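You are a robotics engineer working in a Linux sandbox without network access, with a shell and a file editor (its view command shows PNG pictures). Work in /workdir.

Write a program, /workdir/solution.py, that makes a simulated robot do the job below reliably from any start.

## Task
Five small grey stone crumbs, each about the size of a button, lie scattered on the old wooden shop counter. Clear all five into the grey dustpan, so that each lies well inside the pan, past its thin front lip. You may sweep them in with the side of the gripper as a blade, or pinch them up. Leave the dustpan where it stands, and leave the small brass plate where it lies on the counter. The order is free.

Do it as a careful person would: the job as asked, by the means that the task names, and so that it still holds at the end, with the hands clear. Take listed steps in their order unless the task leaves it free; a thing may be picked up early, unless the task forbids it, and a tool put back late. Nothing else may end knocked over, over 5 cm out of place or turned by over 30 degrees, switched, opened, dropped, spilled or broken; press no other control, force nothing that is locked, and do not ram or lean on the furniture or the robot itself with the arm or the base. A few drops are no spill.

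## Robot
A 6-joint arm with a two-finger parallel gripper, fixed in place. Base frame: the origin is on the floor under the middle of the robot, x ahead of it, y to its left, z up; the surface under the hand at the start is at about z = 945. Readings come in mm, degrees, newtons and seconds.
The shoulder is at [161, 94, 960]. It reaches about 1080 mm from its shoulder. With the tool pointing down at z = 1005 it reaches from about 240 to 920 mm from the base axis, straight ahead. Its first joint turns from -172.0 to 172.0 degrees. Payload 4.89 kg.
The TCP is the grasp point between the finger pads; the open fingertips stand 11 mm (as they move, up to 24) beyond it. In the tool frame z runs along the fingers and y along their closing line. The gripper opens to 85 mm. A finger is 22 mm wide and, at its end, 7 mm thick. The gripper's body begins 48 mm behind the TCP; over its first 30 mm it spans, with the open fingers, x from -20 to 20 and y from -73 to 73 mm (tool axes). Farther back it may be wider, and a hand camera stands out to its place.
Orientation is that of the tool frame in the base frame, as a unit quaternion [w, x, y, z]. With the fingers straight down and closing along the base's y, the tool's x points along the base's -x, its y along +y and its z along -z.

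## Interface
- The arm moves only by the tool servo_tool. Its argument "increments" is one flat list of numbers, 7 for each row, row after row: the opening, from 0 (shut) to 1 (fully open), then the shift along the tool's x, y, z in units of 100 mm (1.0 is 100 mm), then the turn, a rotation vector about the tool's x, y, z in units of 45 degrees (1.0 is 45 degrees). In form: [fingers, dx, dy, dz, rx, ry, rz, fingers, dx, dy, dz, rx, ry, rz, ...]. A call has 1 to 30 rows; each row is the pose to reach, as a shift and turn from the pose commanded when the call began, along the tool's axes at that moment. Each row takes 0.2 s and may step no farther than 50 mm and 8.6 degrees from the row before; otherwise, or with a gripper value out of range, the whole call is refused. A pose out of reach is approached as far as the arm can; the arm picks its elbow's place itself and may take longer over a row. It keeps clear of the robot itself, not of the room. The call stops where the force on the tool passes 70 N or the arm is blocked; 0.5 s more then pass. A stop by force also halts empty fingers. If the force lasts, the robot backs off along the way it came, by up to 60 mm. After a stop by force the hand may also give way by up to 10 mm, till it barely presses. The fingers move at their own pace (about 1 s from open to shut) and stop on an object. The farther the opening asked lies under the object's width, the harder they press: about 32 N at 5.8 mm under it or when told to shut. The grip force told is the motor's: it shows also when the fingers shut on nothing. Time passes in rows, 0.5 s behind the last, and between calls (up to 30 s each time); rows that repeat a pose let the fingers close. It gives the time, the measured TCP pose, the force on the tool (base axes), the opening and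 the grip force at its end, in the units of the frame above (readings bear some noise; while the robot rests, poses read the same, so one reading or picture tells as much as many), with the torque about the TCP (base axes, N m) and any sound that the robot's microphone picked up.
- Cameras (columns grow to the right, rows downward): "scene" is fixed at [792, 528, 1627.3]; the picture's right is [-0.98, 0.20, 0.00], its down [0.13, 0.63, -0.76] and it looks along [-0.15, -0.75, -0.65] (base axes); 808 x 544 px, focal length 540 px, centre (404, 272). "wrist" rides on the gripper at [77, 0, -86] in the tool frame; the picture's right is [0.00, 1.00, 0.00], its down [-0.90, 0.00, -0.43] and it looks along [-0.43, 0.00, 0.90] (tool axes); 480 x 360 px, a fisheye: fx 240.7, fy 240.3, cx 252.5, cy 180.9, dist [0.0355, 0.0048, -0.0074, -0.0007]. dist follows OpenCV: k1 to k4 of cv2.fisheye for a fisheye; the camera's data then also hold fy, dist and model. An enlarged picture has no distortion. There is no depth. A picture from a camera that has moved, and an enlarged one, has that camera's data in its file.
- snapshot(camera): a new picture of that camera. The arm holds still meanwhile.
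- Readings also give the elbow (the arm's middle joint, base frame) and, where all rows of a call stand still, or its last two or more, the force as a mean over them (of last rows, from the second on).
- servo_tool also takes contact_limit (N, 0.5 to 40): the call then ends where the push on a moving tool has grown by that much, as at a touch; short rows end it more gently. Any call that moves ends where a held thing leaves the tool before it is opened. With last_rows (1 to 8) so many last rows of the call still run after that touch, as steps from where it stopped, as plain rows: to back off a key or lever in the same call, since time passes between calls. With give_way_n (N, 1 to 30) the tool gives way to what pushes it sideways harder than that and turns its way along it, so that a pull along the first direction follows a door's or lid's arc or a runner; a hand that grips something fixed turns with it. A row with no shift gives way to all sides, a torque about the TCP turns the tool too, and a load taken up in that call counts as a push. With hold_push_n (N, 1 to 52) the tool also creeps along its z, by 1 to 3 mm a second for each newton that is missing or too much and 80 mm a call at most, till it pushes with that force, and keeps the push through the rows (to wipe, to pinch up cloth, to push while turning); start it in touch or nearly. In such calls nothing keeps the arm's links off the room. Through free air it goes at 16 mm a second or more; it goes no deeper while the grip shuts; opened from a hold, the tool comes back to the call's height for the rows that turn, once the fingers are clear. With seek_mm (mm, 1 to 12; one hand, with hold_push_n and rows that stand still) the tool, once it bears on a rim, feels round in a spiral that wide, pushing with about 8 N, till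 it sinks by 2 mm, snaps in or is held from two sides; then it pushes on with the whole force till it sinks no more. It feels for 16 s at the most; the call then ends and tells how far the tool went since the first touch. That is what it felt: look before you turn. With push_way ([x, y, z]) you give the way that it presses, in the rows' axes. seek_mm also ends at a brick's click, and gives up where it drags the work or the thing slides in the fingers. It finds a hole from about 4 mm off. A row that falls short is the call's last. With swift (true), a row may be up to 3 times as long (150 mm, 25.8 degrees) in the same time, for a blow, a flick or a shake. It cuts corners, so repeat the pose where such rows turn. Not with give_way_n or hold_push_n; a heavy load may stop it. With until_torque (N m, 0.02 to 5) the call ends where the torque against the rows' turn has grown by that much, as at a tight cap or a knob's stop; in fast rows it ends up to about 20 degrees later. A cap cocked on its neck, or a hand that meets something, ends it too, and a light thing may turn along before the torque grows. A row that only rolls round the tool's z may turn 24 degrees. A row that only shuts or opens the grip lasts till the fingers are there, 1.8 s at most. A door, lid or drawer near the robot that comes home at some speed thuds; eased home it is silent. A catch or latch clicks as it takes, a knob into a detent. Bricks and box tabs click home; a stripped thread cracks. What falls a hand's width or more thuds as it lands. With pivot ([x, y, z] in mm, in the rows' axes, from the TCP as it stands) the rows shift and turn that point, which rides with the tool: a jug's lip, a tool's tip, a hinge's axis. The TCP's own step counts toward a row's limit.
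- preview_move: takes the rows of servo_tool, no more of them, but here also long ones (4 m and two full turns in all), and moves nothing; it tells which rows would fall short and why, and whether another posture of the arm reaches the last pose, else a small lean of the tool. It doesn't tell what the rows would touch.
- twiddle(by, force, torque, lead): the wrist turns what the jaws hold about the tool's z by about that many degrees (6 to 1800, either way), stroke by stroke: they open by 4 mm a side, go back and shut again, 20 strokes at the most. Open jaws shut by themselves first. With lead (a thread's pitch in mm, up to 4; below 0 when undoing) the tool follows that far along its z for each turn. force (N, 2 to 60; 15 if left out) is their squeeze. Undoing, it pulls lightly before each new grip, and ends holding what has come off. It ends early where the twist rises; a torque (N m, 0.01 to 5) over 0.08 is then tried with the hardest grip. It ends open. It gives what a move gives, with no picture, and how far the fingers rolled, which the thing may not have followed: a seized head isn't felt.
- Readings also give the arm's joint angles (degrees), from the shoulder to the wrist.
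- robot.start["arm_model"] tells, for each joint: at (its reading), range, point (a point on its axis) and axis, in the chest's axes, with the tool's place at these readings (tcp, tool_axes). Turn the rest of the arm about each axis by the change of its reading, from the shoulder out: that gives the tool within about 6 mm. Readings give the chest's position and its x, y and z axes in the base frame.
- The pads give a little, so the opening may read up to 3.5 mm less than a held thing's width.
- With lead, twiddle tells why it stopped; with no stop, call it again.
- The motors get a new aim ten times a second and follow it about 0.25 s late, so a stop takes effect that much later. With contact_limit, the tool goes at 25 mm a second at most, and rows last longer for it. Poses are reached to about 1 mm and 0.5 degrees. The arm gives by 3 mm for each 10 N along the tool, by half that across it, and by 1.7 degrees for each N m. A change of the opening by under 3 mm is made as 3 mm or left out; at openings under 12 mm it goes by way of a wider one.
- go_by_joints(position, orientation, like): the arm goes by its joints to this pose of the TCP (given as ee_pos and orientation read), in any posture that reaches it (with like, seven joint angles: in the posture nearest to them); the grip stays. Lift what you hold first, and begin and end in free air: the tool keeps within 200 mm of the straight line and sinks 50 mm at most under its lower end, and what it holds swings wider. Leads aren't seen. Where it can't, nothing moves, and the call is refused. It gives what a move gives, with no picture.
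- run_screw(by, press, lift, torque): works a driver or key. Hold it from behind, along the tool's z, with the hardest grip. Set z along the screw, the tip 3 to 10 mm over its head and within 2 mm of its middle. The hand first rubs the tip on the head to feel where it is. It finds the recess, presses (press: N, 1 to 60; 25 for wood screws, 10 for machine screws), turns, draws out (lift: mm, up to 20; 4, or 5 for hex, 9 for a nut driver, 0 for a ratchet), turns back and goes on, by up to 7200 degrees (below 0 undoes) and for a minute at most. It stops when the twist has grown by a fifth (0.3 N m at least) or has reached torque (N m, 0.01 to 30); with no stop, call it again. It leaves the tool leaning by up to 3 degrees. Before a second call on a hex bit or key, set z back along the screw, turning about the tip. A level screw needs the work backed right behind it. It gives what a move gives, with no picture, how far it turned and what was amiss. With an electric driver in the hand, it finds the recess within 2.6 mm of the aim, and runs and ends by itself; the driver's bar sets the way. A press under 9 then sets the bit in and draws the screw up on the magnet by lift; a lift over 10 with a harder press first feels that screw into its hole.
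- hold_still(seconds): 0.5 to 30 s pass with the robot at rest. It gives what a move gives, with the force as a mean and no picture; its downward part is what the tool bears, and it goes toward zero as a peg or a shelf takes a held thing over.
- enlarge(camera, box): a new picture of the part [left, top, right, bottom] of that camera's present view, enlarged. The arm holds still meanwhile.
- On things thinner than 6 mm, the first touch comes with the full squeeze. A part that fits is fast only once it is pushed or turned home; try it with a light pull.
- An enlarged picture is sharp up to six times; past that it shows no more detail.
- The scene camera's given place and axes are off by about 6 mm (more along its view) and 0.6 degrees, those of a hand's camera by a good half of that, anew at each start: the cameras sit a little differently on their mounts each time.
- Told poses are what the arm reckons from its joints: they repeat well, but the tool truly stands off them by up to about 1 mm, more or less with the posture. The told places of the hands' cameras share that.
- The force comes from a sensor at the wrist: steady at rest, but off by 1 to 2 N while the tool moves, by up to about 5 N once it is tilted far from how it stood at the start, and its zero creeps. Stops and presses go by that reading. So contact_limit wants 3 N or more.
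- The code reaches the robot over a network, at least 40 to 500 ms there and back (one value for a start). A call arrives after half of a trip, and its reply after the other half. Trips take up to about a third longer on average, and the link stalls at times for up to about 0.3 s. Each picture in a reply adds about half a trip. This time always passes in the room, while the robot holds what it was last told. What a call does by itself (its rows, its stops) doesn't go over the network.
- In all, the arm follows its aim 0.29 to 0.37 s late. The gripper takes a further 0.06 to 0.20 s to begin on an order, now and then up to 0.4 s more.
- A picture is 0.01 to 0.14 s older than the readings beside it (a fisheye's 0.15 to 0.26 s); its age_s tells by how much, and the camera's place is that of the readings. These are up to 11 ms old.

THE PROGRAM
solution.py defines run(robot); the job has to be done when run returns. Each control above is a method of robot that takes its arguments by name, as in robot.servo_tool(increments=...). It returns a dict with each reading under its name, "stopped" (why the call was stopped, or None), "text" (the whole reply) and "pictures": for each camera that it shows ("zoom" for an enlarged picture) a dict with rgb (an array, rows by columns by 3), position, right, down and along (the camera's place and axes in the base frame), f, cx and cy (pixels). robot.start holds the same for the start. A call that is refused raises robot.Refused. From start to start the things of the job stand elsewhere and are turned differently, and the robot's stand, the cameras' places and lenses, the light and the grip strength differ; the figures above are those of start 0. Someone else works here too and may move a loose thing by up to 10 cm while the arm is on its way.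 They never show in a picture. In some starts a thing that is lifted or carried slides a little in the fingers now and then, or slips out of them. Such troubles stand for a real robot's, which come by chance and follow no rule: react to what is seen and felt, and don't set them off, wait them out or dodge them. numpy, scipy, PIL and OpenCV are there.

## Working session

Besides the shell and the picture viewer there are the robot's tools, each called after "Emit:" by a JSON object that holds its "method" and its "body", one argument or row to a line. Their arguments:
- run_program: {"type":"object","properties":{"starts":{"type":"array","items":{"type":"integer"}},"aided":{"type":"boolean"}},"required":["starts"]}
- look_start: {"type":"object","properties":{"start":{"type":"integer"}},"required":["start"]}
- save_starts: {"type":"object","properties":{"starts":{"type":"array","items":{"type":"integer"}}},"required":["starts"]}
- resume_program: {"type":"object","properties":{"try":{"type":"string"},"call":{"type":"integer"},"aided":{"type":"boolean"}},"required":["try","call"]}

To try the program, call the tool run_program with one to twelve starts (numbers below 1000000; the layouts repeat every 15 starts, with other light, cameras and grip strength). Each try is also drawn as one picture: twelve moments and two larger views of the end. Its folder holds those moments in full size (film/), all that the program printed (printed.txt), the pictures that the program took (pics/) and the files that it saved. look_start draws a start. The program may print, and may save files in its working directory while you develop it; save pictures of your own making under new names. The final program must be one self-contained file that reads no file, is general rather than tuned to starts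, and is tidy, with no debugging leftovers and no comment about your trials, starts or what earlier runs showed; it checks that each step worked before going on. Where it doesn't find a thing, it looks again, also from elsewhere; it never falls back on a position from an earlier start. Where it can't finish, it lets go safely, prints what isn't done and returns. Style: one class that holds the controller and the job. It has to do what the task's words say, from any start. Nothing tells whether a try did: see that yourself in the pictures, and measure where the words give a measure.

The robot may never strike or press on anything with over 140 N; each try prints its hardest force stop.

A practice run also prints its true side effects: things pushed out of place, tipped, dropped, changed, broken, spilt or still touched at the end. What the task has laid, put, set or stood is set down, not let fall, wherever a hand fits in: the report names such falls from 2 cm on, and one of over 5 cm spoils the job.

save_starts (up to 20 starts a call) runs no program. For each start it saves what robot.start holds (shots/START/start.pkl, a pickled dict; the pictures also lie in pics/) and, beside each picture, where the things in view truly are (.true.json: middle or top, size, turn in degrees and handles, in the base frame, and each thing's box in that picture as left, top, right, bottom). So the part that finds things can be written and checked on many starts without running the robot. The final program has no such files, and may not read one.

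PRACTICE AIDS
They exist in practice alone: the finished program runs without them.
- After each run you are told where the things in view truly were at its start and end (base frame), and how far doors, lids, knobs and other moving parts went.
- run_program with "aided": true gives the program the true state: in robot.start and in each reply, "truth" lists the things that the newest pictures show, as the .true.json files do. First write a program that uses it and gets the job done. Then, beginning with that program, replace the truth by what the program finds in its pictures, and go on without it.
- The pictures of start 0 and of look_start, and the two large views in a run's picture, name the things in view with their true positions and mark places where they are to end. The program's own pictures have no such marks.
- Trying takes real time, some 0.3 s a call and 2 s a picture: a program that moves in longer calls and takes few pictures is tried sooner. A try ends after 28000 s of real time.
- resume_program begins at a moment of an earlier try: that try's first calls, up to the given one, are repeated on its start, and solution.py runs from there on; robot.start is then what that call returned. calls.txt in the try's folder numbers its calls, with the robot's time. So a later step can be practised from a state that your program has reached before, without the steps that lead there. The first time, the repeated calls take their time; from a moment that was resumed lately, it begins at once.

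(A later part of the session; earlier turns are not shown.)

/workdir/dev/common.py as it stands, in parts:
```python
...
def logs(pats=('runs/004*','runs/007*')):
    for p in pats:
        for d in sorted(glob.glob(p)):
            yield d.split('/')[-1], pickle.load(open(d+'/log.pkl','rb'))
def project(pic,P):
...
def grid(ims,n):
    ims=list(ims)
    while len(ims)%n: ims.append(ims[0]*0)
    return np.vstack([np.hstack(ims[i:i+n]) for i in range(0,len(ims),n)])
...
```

View /workdir/dev/a.png

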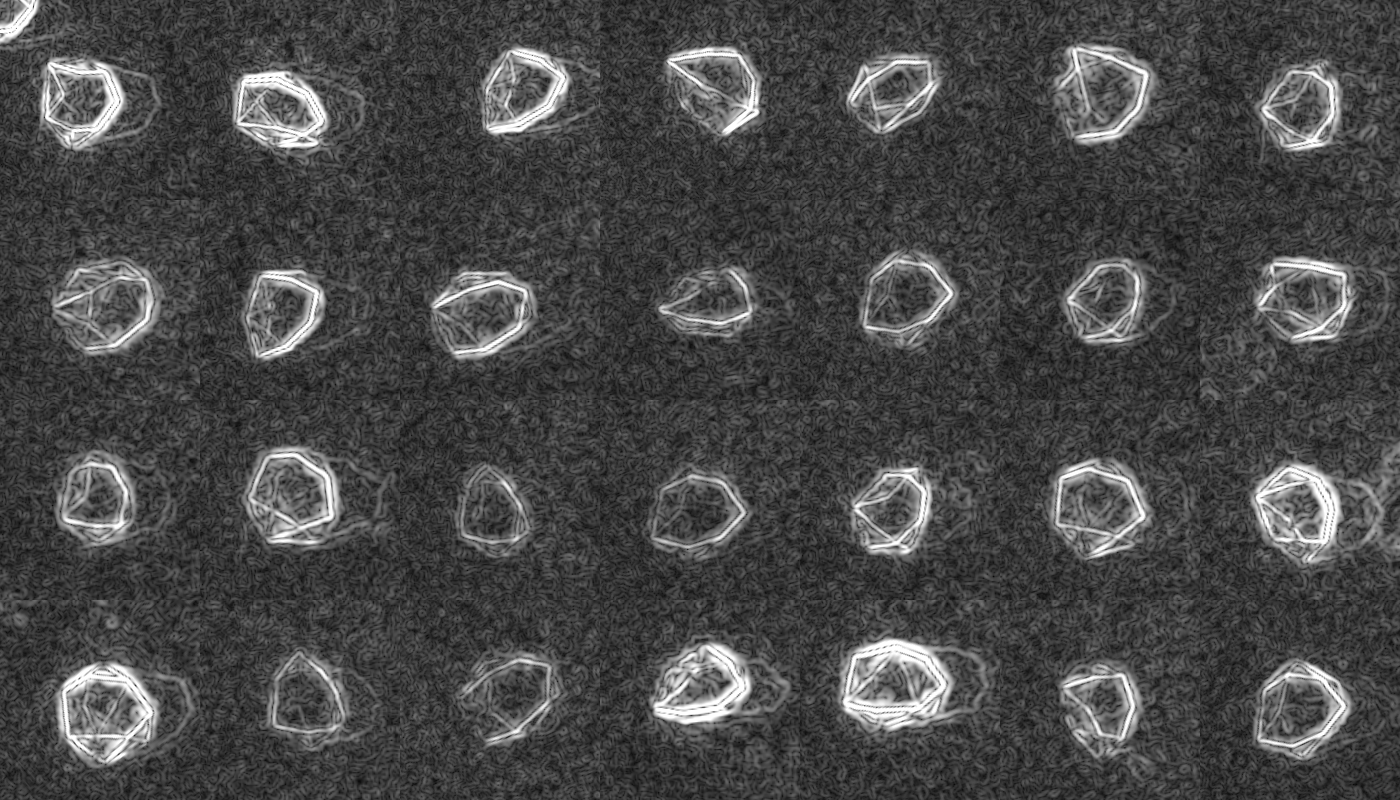

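```bash
cd /workdir; cat > dev/a.py <<'E'
import sys; sys.path.insert(0,'dev')
from common import *
acc={}
def chroma(px):
    f=np.median(px.reshape(-1,3),0)+1
    return '(%4d %5.2f %5.2f)'%(f.mean(),np.log(f[0]/f[1]),np.log(f[2]*2/(f[0]+f[1])))
def samp(pic,pan,pts):
    a=np.radians(pan['yaw']); R=np.array([[np.cos(a),-np.sin(a),0],[np.sin(a),np.cos(a),0],[0,0,1]])
    P=np.asarray(pts,float)@R.T+[*pan['centre'][:2],945]
    uv=project(pic,P).astype(np.float32)-.5
    return cv2.remap(pic['rgb'],uv[...,0],uv[...,1],cv2.INTER_LINEAR)
def box(x0,x1,y0,y1,z):
    X,Y=np.meshgrid(np.arange(x0,x1,1.),np.arange(y0,y1,1.)); return np.stack([X,Y,X*0+z],-1)
top=[];hi=[];side=[]
for n,L in logs():
    pan=[t for t in L[0][2] if t['name']=='dustpan'][0]
    pic=[p for t,p,*_ in L if t=='pan'][0]; sc=L[0][1]
    top.append(samp(pic,pan,box(-200,200,-160,160,3))); hi.append(samp(pic,pan,box(-200,200,-160,160,52)))
    print(n[4:],*[chroma(samp(p,pan,b)) for p in (pic,sc) for b in (box(0,100,-80,80,4),box(140,160,-80,80,2),box(190,215,-100,100,0))],'|',*[chroma(p['rgb'])[6:-1] for t,p,*_ in L if t=='z1'][:3])
    a=np.radians(pan['yaw'])
    for t,p,*_ in L:
      if t=='tile':
        d=p['position'][:2]-pan['centre'][:2]; s=np.sign(-np.sin(a)*d[0]+np.cos(a)*d[1])
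        X,Z=np.meshgrid(np.arange(-200,200,1.),np.arange(80,-20,-1.))
        im=samp(p,pan,np.stack([X,X*0+s*120,Z],-1))
        if (im.sum(2)>0).mean()>.75 and abs(-np.sin(a)*d[0]+np.cos(a)*d[1])>400: side.append(im)
def ann(im,x0,y0,sg=1):
    im=cv2.resize(im.astype(np.uint8),None,fx=2,fy=2)
    for x in range(-200,200,50): cv2.line(im,(2*(x-x0),0),(2*(x-x0),999),(255,0,0),1)
    for y in range(-150,160,50): cv2.line(im,(0,2*sg*(y-y0)),(999,2*sg*(y-y0)),(255,0,0),1)
    return im
im=np.hstack([ann(np.median(top,0),-200,-160),ann(np.median(hi,0),-200,-160)])
print(len(side))
cv2.imwrite('dev/a.png',np.vstack([im,grid([ann(s,-200,80,-1) for s in side[:4]],2)])[:,:,::-1])
E
python3 dev/a.py
```

```text
start1 ( 138 -0.04  0.05) (  53 -0.02  0.03) ( 143  0.04 -0.15) ( 130 -0.02  0.06) (  51  0.00  0.04) ( 130  0.06 -0.14) |  0.05 -0.15  0.03 -0.14  0.04 -0.15
start7 ( 139 -0.04  0.11) (  64 -0.03  0.09) ( 152  0.03 -0.08) ( 131 -0.08  0.16) (  53 -0.08  0.15) ( 132  0.01 -0.04) |  0.03 -0.08  0.03 -0.09  0.04 -0.09
start10 ( 145 -0.05  0.08) (  51 -0.04  0.06) ( 131  0.03 -0.12) ( 135 -0.02  0.06) ( 133 -0.02  0.06) ( 139  0.04 -0.12) |  0.01 -0.07  0.02 -0.10  0.02 -0.11
start11 ( 135  0.01  0.08) (  57  0.00  0.07) ( 138  0.08 -0.11) ( 142 -0.03  0.08) (  62 -0.03  0.06) ( 142  0.04 -0.11) |  0.08 -0.12  0.08 -0.12  0.08 -0.11
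start12 ( 138 -0.05  0.15) (  62 -0.03  0.14) ( 146  0.03 -0.04) ( 147 -0.07  0.13) (  61 -0.07  0.11) ( 151  0.01 -0.06) |  0.03 -0.03  0.02 -0.03  0.00 -0.02
start13 ( 129 -0.02  0.07) (  62 -0.03  0.06) ( 150  0.05 -0.11) ( 128 -0.02  0.08) (  51 -0.02  0.07) ( 129  0.04 -0.13) |  0.05 -0.12  0.05 -0.11  0.05 -0.14
start14 ( 152 -0.07  0.14) (  79 -0.05  0.14) ( 170  0.01 -0.04) ( 128 -0.07  0.14) (  65 -0.06  0.15) ( 138 -0.01 -0.03) |  0.01 -0.05 -0.01 -0.03  0.01 -0.04
start15 ( 131 -0.02  0.05) (  41  0.00 -0.02) ( 108  0.09 -0.19) ( 119  0.01  0.00) (  47  0.00 -0.02) ( 123  0.08 -0.20) |  0.07 -0.15  0.07 -0.16  0.07 -0.16
start2 ( 138  0.01  0.06) (  76  0.01  0.06) ( 163  0.08 -0.12) ( 140 -0.04  0.12) (  61 -0.02  0.10) ( 147  0.04 -0.08) |  0.09 -0.13  0.08 -0.14  0.09 -0.14
start4 ( 148  0.07 -0.02) (  75  0.08 -0.04) ( 151  0.14 -0.21) ( 137 -0.03  0.07) (  70 -0.03  0.06) ( 145  0.03 -0.09) |  0.15 -0.23  0.14 -0.22  0.15 -0.22
start5 ( 127 -0.06  0.10) (  68 -0.06  0.10) ( 151  0.02 -0.07) ( 181 -0.04  0.12) (  86 -0.04  0.11) ( 185  0.04 -0.07) |  0.02 -0.09  0.02 -0.08  0.02 -0.08
start6 ( 159 -0.16  0.20) (  61 -0.16  0.20) ( 147 -0.08  0.01) ( 149 -0.01  0.05) (  64 -0.02  0.05) ( 153  0.06 -0.13) | -0.08  0.03 -0.08  0.02 -0.09  0.03
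start8 ( 151 -0.06  0.08) (  75 -0.05  0.07) ( 160  0.01 -0.10) ( 143  0.01  0.02) (  66  0.03  0.00) ( 149  0.08 -0.17) |  0.01 -0.11  0.01 -0.11  0.01 -0.11
start9 ( 151 -0.03  0.10) (  71 -0.03  0.10) ( 167  0.05 -0.09) ( 143 -0.01  0.07) (  57  0.02  0.06) ( 143  0.07 -0.13) |  0.04 -0.09  0.05 -0.09  0.04 -0.08
1
```

View /workdir/dev/a.png

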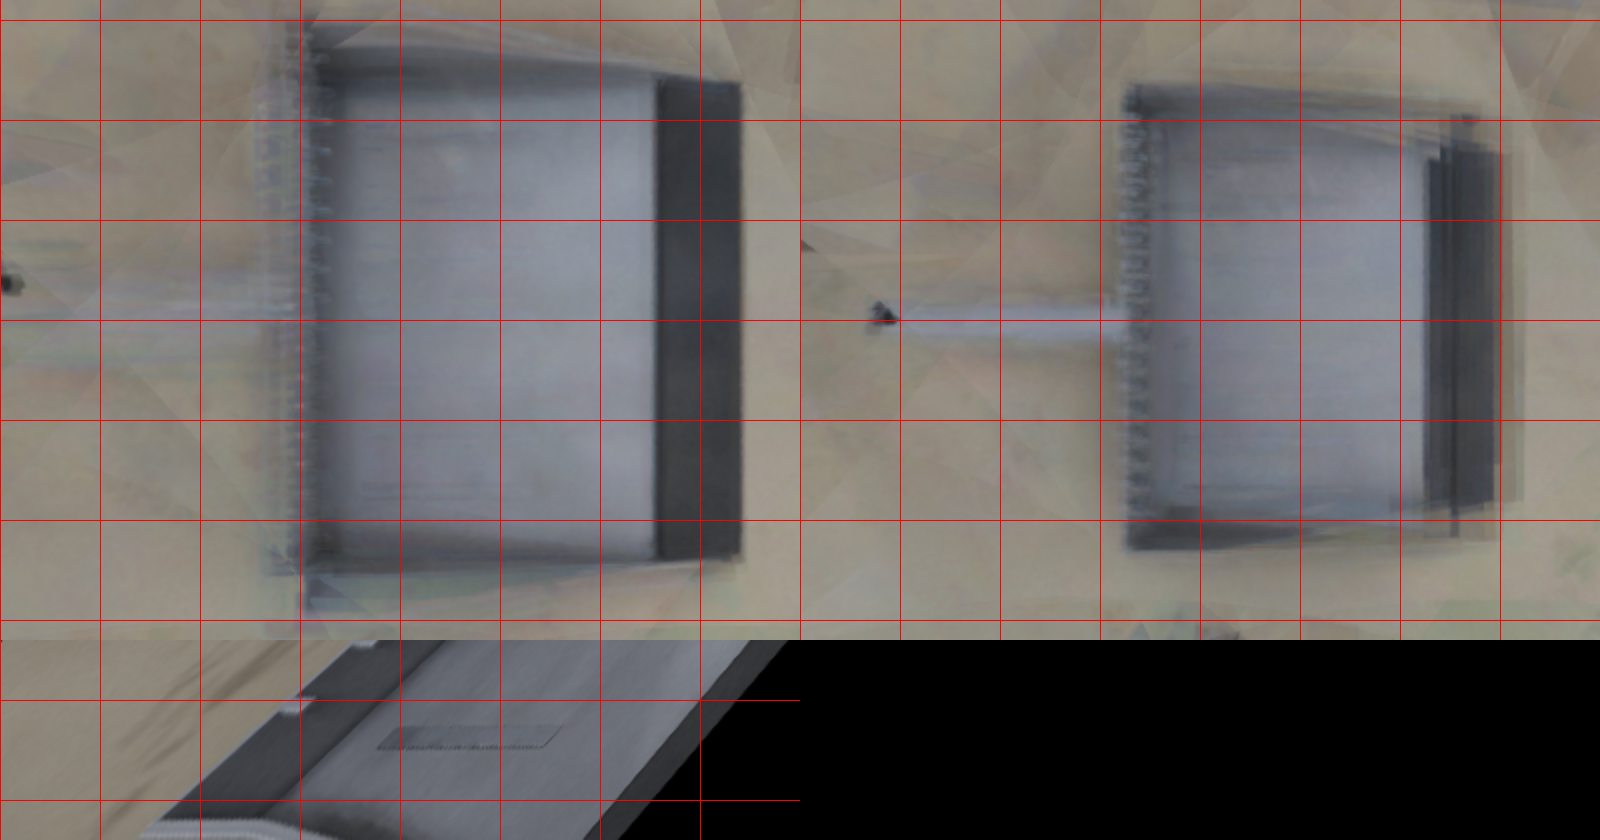

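```bash
cd /workdir; cat > dev/a.py <<'E'
import sys; sys.path.insert(0,'dev')
from common import *
def samp(pic,pan,pts):
    a=np.radians(pan['yaw']); R=np.array([[np.cos(a),-np.sin(a),0],[np.sin(a),np.cos(a),0],[0,0,1]])
    P=np.asarray(pts,float)@R.T+[*pan['centre'][:2],945]
    uv=project(pic,P).astype(np.float32)-.5
    return cv2.remap(pic['rgb'],uv[...,0],uv[...,1],cv2.INTER_CUBIC)
side=[]
for s in range(40):
    p=pickle.load(open(f'shots/{s}/start.pkl','rb'))['pictures']['scene']
    pan=[t for t in json.load(open(f'shots/{s}/pics/000_scene.true.json'))['things'] if t['name']=='dustpan'][0]
    a=np.radians(pan['yaw']); d=p['position']-pan['centre']; v=-np.sin(a)*d[0]+np.cos(a)*d[1]
    X,Z=np.meshgrid(np.arange(-100,200,.5),np.arange(80,-20,-.5))
    side.append((abs(v)/d[2],samp(p,pan,np.stack([X,X*0+np.sign(v)*120,Z],-1))))
side.sort(key=lambda x:-x[0])
ims=[]
for _,im in side[:6]:
    for x in range(0,600,100): cv2.line(im,(x,0),(x,999),(255,0,0),1)
    for y in (60,160): cv2.line(im,(0,y),(999,y),(255,0,0),1)
    ims.append(im)
cv2.imwrite('dev/a.png',grid(ims,2)[:,:,::-1])
E
python3 dev/a.py
```

```text
(no output)
```

View /workdir/dev/a.png

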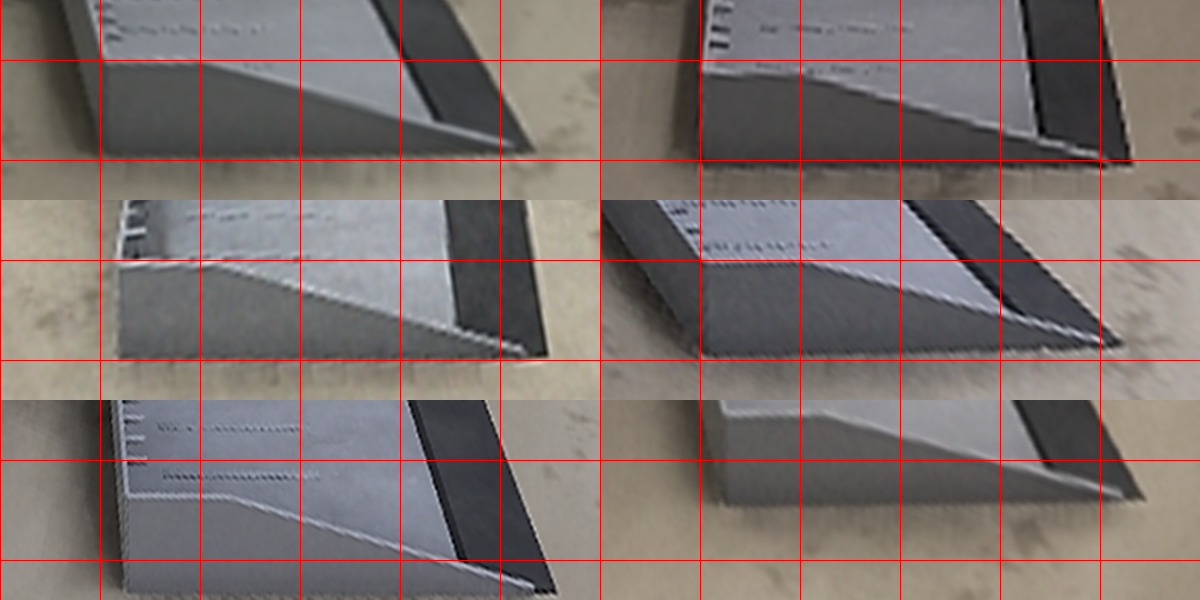

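```bash
cd /workdir; cat > dev/part1.py <<'E'
"""Pinch five stone crumbs off the counter and set them down inside the dustpan."""
from types import SimpleNamespace

import cv2
import numpy as np
from scipy import ndimage
from scipy.sparse.csgraph import shortest_path
from scipy.spatial.transform import Rotation

CRUMBS = 5
COUNTER_Z = 945.0
UP = np.array([0.0, 0.0, 1.0])

# The arm and the hand (mm).
SHOULDER = np.array([60.0, 0.0, 960.0])
WRIST_BACK, WRIST_SIDE, WRIST_OUT = 242.0, 127.0, 100.0
MAX_STRETCH = 798.0
WORK_RADIUS = 1020.0
FULL_OPENING = 85.0
FINGER_HALF_WIDTH, FINGER_THICKNESS = 11.0, 7.0

# The dustpan (mm): x runs from the middle of its back wall to the lip's edge.
PAN_LENGTH, PAN_HALF_WIDTH, PAN_FLOOR = 213.0, 121.0, 4.0
LIP_START, WELL_INSIDE = 170.0, 135.0
WALL_X, WALL_HEIGHT = (0.0, 50.0, PAN_LENGTH), (47.0, 47.0, 1.0)
HANDLE_LENGTH, HANDLE_HALF_WIDTH, HANDLE_HEIGHT = 129.0, 12.0, (42.0, 62.0)
PAN_MIDDLE = np.array([80.0, 0.0])
PAN_BLUENESS = 0.18

# Heights of the fingertips over the counter (mm).
TRAVEL_HEIGHT, CARRY_HEIGHT = 90.0, 38.0


class CrumbClearer:
    """Finds the pan and the crumbs in pictures, and moves the crumbs one at a time."""

    def __init__(self, robot):
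        self.robot = robot
        self.state = robot.start
        self.opening = FULL_OPENING
        self.camera_shift = np.zeros(3)   # error of the wrist camera's place, tool axes
        self.scene_shift = np.zeros(3)    # error of the scene camera's place, base axes
        self.calibrated = False
        self.counter_blue = {}            # the counter's blueness, for each camera
        self.counter = None               # normal, near edge, far edge
        self.pan = None                   # x, y, yaw
        self.inside = []                  # crumbs seen in the pan
        self.loose = []                   # places of crumbs still to be fetched
        self.tries = []                   # place and closing direction of each failed pinch

    # ---------------------------------------------------------------- geometry

    @staticmethod
    def turn(angle):
        return np.array([[np.cos(angle), -np.sin(angle)], [np.sin(angle), np.cos(angle)]])

    @staticmethod
    def at_height(xy, height):
        """Points that lie so high over the counter."""
        xy = np.asarray(xy, float)
        z = np.broadcast_to(COUNTER_Z + np.asarray(height, float), xy.shape[:-1])
        return np.concatenate([xy, z[..., None]], axis=-1)

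    def from_pan(self, local, pan=None):
        pan = self.pan if pan is None else pan
        return np.asarray(local, float) @ self.turn(pan[2]).T + pan[:2]

    def to_pan(self, xy):
        return (np.asarray(xy, float) - self.pan[:2]) @ self.turn(self.pan[2])

    def over_pan(self, xy, margin=0.0):
        local = self.to_pan(xy)
        return ((local[..., 0] > -margin) & (local[..., 0] < PAN_LENGTH + margin)
                & (abs(local[..., 1]) < PAN_HALF_WIDTH + margin))

    def over_counter(self, xy, margin=0.0):
        normal, near, far = self.counter
        depth = np.asarray(xy) @ normal
        return (depth > near + margin) & (depth < far - margin)

    @staticmethod
    def radius(xy):
        return np.linalg.norm(np.asarray(xy) - SHOULDER[:2], axis=-1)

    @staticmethod
    def bearing(xy):
        return np.arctan2(xy[1] - SHOULDER[1], xy[0] - SHOULDER[0])

    @staticmethod
    def tip_length(opening):
        """How far the fingertips stand beyond the TCP; they swing out as the jaws shut."""
        return np.sqrt(57.0 ** 2 - (opening / 2 - 6.2) ** 2) - 32.5

    def pose(self):
        w, x, y, z = self.state["orientation"]
        return np.array(self.state["ee_pos"], float), Rotation.from_quat([x, y, z, w])

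    # ---------------------------------------------------------------- pictures

    def look(self, camera, box=None):
        """A new picture, enlarged if a box is given, with its camera's place corrected."""
        if box is None:
            picture = self.robot.snapshot(camera=camera)["pictures"][camera]
        else:
            box = [int(v) for v in box]
            picture = self.robot.enlarge(camera=camera, box=box)["pictures"]["zoom"]
        return self.prepare(picture, camera)

    def prepare(self, picture, camera):
        shift = self.scene_shift if camera == "scene" else self.pose()[1].apply(self.camera_shift)
        view = SimpleNamespace(**picture, camera=camera, fisheye=picture.get("model") == "fisheye")
        view.position = np.asarray(view.position, float) + shift
        view.axes = np.array([view.right, view.down, view.along], float)
        view.rgb = view.rgb.astype(np.float32)
        return view

    @staticmethod
    def project(view, points):
        """Pixels (column, row) of points in the base frame."""
        x, y, z = np.moveaxis((points - view.position) @ view.axes.T, -1, 0)
        if view.fisheye:
            off_axis = np.hypot(x, y) + 1e-9
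            angle = np.arctan2(off_axis, z)
            bent = angle * (1 + sum(k * angle ** (2 * i + 2) for i, k in enumerate(view.dist)))
            scale = np.where(angle < 1.1, bent / off_axis, 1e3)
        else:
            scale = 1 / np.maximum(z, 1e-3)
        fy = getattr(view, "fy", view.f)
        return np.stack([view.cx + view.f * x * scale, view.cy + fy * y * scale], axis=-1) - 0.5

    @staticmethod
    def rays(view, columns, rows):
        """Directions through pixels of a picture without distortion."""
        x, y = (columns + 0.5 - view.cx) / view.f, (rows + 0.5 - view.cy) / view.f
        return np.stack([x, y, np.ones_like(x)], axis=-1) @ view.axes

    @staticmethod
    def along_rays(view, rays, height):
        """Where rays from the camera come down to a height over the counter."""
        length = (COUNTER_Z + height - view.position[2]) / np.minimum(rays[..., 2], -1e-6)
        return view.position[:2] + rays[..., :2] * length[..., None]

    @staticmethod
    def colours(rgb):
        """Brightness, blueness and redness; the last two hardly change in a shadow."""
        red, green, blue = np.moveaxis(rgb + 2.0, -1, 0)
        return (red + green + blue) / 3, np.log(2 * blue / (red + green)), np.log(red / green)

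    def unhidden(self, view, points):
        """Which points the robot leaves free to the camera's sight."""
        tcp, tool = self.pose()
        sight = points - view.position
        if view.camera == "wrist":
            tip = self.tip_length(self.state["width"]) + (16 if self.holding() else 3)
            edge = tcp + tool.apply([FINGER_HALF_WIDTH, 0, tip]) - view.position
            return sight @ np.cross(edge, tool.apply([0, 1, 0])) < 0
        sight = sight / np.linalg.norm(sight, axis=-1, keepdims=True)
        elbow, wrist = np.array(self.state["elbow"]), tcp - WRIST_BACK * tool.apply(UP)
        free = np.ones(points.shape[:-1], bool)
        links = ((SHOULDER, elbow, 130), (elbow, wrist, 150), (wrist, tcp - 50 * tool.apply(UP), 100))
        for first, last, girth in links:
            for centre in np.linspace(first, last, 7) - view.position:
                free &= centre @ centre - np.maximum(sight @ centre, 0) ** 2 > girth ** 2
        return free

    def holding(self):
        return self.opening == 0 and self.state["width"] > 5

    def flatten(self, view, centre, half, step, height=0.0):
        """The picture as a map, seen from above, of a level square about `centre`."""
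        line = np.arange(-half, half, step)
        xy = np.stack(np.meshgrid(line, line), axis=-1) + centre
        points = self.at_height(xy, height)
        pixels = self.project(view, points).astype(np.float32)
        smooth = cv2.GaussianBlur(view.rgb, (0, 0), 0.8)
        rgb = cv2.remap(smooth, pixels, None, cv2.INTER_LINEAR, borderMode=cv2.BORDER_REPLICATE)
        in_frame = ((pixels > 0) & (pixels < np.array(view.rgb.shape[1::-1]) - 1)).all(axis=-1)
        light, blue, red = self.colours(rgb)
        seen = in_frame & (light > 12) & self.unhidden(view, points)
        return SimpleNamespace(xy=xy, step=step, seen=seen, light=light, blue=blue, red=red)

    # ---------------------------------------------------------------- counter and pan

    def find_counter(self, view):
        """The counter is the straight band of even colour that fills most of the arm's reach."""
        chart = self.flatten(view, SHOULDER[:2], 1500, 6)
        light = np.log(chart.light)
        rough = cv2.blur(abs(light - cv2.blur(light, (5, 5))), (5, 5))
        even = chart.seen & (rough < 0.02)
        reach = even & (self.radius(chart.xy) > 400) & (self.radius(chart.xy) < 900)
        if reach.sum() < 1000:
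            return False
        tints = np.stack([cv2.blur(chart.blue, (3, 3)) / 0.06, cv2.blur(chart.red, (3, 3)) / 0.035], -1)
        usual = np.median(tints[reach], axis=0)
        for _ in range(5):
            apart = np.linalg.norm(tints - usual, axis=-1)
            usual = np.median(tints[reach & (apart <= max(1.0, apart[reach].min()))], axis=0)
        votes = np.where(even & (apart < 1.0), 1.0, -1.0)[chart.seen]
        best = -np.inf
        for angle in np.radians(np.arange(-90, 90, 0.5)):
            normal = self.turn(angle)[:, 0]
            bins = (chart.xy[chart.seen] @ normal / chart.step).clip(0).astype(int)
            total = np.cumsum(np.bincount(bins, votes))
            far = np.argmax(total - np.minimum.accumulate(total))
            near = np.argmin(total[:far + 1])
            if total[far] - total[near] > best:
                best = total[far] - total[near]
                self.counter = normal, (near + 1) * chart.step, (far + 1) * chart.step
        self.counter_blue["scene"] = 0.06 * usual[0]
        return self.counter[2] - self.counter[1] > 300

    def pan_outlines(self, view, pan):
        """The pan's body, handle and lip as the camera sees them against the counter."""
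        body = [(x, side * PAN_HALF_WIDTH, z) for side in (-1, 1)
                for x, z in zip((0.0,) + WALL_X, (0.0,) + WALL_HEIGHT)]
        handle = [(x, side * HANDLE_HALF_WIDTH, z) for side in (-1, 1)
                  for x in (-HANDLE_LENGTH, 0.0) for z in HANDLE_HEIGHT]
        lip = [(x, side * PAN_HALF_WIDTH, z) for side in (-1, 1)
               for x, z in ((LIP_START, PAN_FLOOR), (PAN_LENGTH, 0.0))]
        outlines = []
        for part in map(np.array, (body, handle, lip)):
            corners = self.at_height(self.from_pan(part[:, :2], pan), part[:, 2])
            outlines.append(self.along_rays(view, corners - view.position, 0.0))
        return outlines

    @staticmethod
    def fill(chart, outlines):
        mask = np.zeros(chart.seen.shape, np.uint8)
        for outline in outlines:
            corners = np.round(16 * (outline - chart.xy[0, 0]) / chart.step).astype(np.int32)
            cv2.fillConvexPoly(mask, cv2.convexHull(corners), 1, shift=4)
        return mask

    def fit_pan(self, view, guess=None):
        """Lay the pan's outline over its grey body and dark lip. None if it is not in view."""
        if guess is None:
            chart = self.flatten(view, SHOULDER[:2], WORK_RADIUS + 100, 6)
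            grey = chart.blue - self.counter_blue[view.camera] > PAN_BLUENESS / 2
            grey &= chart.seen & self.over_counter(chart.xy, 20)
            density = cv2.GaussianBlur(grey.astype(np.float32), (0, 0), 70 / chart.step)
            centre = chart.xy[np.unravel_index(density.argmax(), density.shape)]
            starts = [(*centre, yaw) for yaw in np.radians(np.arange(0, 360, 20))]
        else:
            centre = self.from_pan(PAN_MIDDLE, guess)
            starts = [(*centre, guess[2])]
        chart = self.flatten(view, centre, 340, 2.0)
        seen = chart.seen & self.over_counter(chart.xy, 8)
        if seen.sum() < 2000:
            return None
        if view.camera not in self.counter_blue:
            around = seen & (self.fill(chart, self.pan_outlines(view, guess)) == 0)
            self.counter_blue[view.camera] = np.median(chart.blue[around])
        blue = chart.blue - self.counter_blue[view.camera]
        grey = (seen * np.clip((blue - PAN_BLUENESS / 2) / 0.04, -1, 1)).astype(np.float32)
        shade = chart.light / np.percentile(chart.light[seen], 60)
        dark = (seen * np.clip((0.62 - shade) / 0.1, -1, 1)).astype(np.float32)

        def pose_of(middle):
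            return np.array([*(middle[:2] - self.turn(middle[2]) @ PAN_MIDDLE), middle[2]])

        def score(middle):
            *solid, lip = self.pan_outlines(view, pose_of(middle))
            return (cv2.sumElems(grey * self.fill(chart, solid))[0]
                    + cv2.sumElems(dark * self.fill(chart, [lip]))[0])

        def climb(middle, strides):
            best = score(middle)
            for stride in strides:
                moves = np.vstack([np.eye(3), -np.eye(3)]) * [stride, stride, stride / 120]
                for _ in range(20):
                    gain, k = max((score(middle + move) - best, k) for k, move in enumerate(moves))
                    if gain <= 2 * stride:
                        break
                    middle, best = middle + moves[k], best + gain
            return best, middle

        _, middle = max((climb(np.array(start), (24, 12)) for start in starts), key=lambda c: c[0])
        pan = pose_of(climb(middle, (6, 3, 1.5, 0.7))[1])
        *solid, lip = self.pan_outlines(view, pan)
        body, lip = (seen & (self.fill(chart, part) > 0) for part in (solid, [lip]))
        if body.sum() * chart.step ** 2 < 15000 or grey[body].mean() < 0.5:
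            return None
        if lip.sum() > 500 and dark[lip].mean() < -0.5:
            return None
        return pan
E
cat > dev/t1.py <<'E'
import sys,time; sys.path.insert(0,'dev')
from common import *
from types import SimpleNamespace
import importlib
S=importlib.import_module(sys.argv[1])
rows=[];ims=[]
for s in sorted(int(d.split('/')[1]) for d in glob.glob('shots/*')):
    st=pickle.load(open(f'shots/{s}/start.pkl','rb'))
    th=json.load(open(f'shots/{s}/pics/000_scene.true.json'))['things']
    pan=[t for t in th if t['name']=='dustpan'][0]
    j=S.CrumbClearer(SimpleNamespace(start=st)); v=j.prepare(st['pictures']['scene'],'scene')
    t0=time.time(); ok=j.find_counter(v); t1=time.time(); p=j.fit_pan(v); t2=time.time()
    n,a,b=j.counter
    L=np.array([t['centre'][:2] for t in th if 'lump' in t['name']])@n
    e='None' if p is None else np.round([*(j.from_pan([42,0],p)-pan['centre'][:2]),(np.degrees(p[2])-pan['yaw']+180)%360-180]).astype(int)
    rows.append('%3d %d ang %5.1f %4d w %4d lump %3d %3d pan %s'%(s,ok,np.degrees(np.arctan2(n[1],n[0])),a,b-a,L.min()-a,b-L.max(),e))
rows=[r.ljust(58) for r in rows]
for i in range(0,len(rows),2): print(*rows[i:i+2])
print(t1-t0,t2-t1)
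E
python3 dev/t1.py part1
```

```text
  0 1 ang -45.0  366 w  720 lump 122 352 pan [ 3  1 -1]      1 1 ang -45.0  360 w  702 lump  57 170 pan [4 6 0]      
  2 1 ang -49.5  336 w  642 lump  56 203 pan [-18  -1   0]   3 1 ang -52.0  324 w  636 lump  67 309 pan [ 0  5 -1]   
  4 1 ang -43.5  354 w  714 lump 131 302 pan [ 3 12  1]      5 1 ang -43.5  432 w  690 lump 117 258 pan [ 11 -12   1]
  6 1 ang -45.5  318 w  696 lump  40 372 pan [-5 -4 -1]      7 1 ang -43.5  312 w  696 lump  63 156 pan [-6  7  2]   
  8 1 ang -44.0  366 w  732 lump 125 276 pan [-18 -33   0]   9 1 ang -45.5  360 w  720 lump  50 315 pan [ -7 -12   0]
 10 1 ang -43.5  360 w  732 lump  43 326 pan [ -2 -21   1]  11 1 ang -45.0  360 w  702 lump  76 395 pan [1 5 0]      
 12 1 ang -44.5  372 w  708 lump  26 440 pan [8 1 0]        13 1 ang -45.0  294 w  702 lump  69 268 pan [-25   3   0]
 14 1 ang -44.5  294 w  714 lump  71 311 pan [-5  9 -1]     15 1 ang -45.5  354 w  720 lump 128 344 pan [-7 -1  0]   
 16 1 ang -45.0  366 w  720 lump  51 194 pan [ 2 -4  0]     17 1 ang -44.5  366 w  708 lump  59 264 pan [ -6 -15   1]
 18 1 ang -45.0  372 w  696 lump  74 372 pan [5 1 0]        19 1 ang -44.0  378 w  690 lump 106 305 pan [ 5 -4  1]   
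 20 1 ang -45.0  408 w  696 lump 141 242 pan [ 1 11  1]     21 1 ang -44.5  312 w  696 lump  53 358 pan [-12  -5  -1]
 22 1 ang -45.5  312 w  702 lump  61 176 pan [-13  -3  -1]  23 1 ang -45.5  360 w  696 lump 120 244 pan [1 4 0]      
 24 1 ang -44.5  366 w  714 lump  48 311 pan [13  1  1]     25 1 ang -45.5  366 w  696 lump  33 313 pan [-6 -2  0]   
 26 1 ang -45.5  384 w  726 lump  45 447 pan [ 18 -24  -1]  27 1 ang -45.5  360 w  696 lump  30 423 pan [ 6 21  0]   
 28 1 ang -45.0  300 w  702 lump  63 274 pan [-10   7   0]  29 1 ang -45.0  318 w  708 lump  45 331 pan [8 0 0]      
 30 1 ang -44.5  366 w  708 lump 128 336 pan [6 2 1]        31 1 ang -44.5  360 w  726 lump  61 191 pan [ -8 -23   1]
 32 1 ang -45.5  360 w  702 lump  58 259 pan [-8 -2  0]     33 1 ang -44.0  384 w  714 lump  70 396 pan [  4 -15  -1]
 34 1 ang -44.5  366 w  714 lump 111 320 pan [ 2 -6  0]     35 1 ang -44.5  396 w  708 lump 153 241 pan [-27 -11   1]
 36 1 ang -44.5  324 w  702 lump  41 376 pan [ 3 -6  0]     37 1 ang -45.0  318 w  702 lump  56 178 pan [ -9 -14   0]
 38 1 ang -44.5  366 w  702 lump 122 250 pan [-6 -4  1]     39 1 ang -44.5  372 w  702 lump  42 305 pan [ 1 -5 -1]   
0.4007422924041748 0.1674492359161377
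```

```bash
cd /workdir; cat > dev/a.py <<'E'
import sys,time; sys.path.insert(0,'dev')
from common import *
from types import SimpleNamespace
import part1 as S
ims=[]
for s in (2,3,5,12):
    st=pickle.load(open(f'shots/{s}/start.pkl','rb'))
    j=S.CrumbClearer(SimpleNamespace(start=st)); v=j.prepare(st['pictures']['scene'],'scene')
    j.find_counter(v)
    c=j.flatten(v,np.array([600,-200.]),1100,6)
    l=np.log(c.light); rough=cv2.blur(abs(l-cv2.blur(l,(5,5))),(5,5))
    m=c.seen&j.over_counter(c.xy,20)
    b=cv2.blur(c.blue,(3,3))-np.median(c.blue[m]); r=cv2.blur(c.red,(3,3))-np.median(c.red[m])
    f=lambda a:(cv2.applyColorMap(a.clip(0,255).astype(np.uint8),cv2.COLORMAP_JET)*c.seen[...,None])
    row=[f(128+b*128/.15),f(128+r*128/.08),f(rough*128/.02)]
    e=cv2.Canny(j.over_counter(c.xy).astype(np.uint8)*255,1,2)>0
    for im in row: im[e]=255
    ims.append(np.vstack(row))
cv2.imwrite('dev/a.png',np.hstack(ims))
E
python3 dev/a.py
```

```text
(no output)
```

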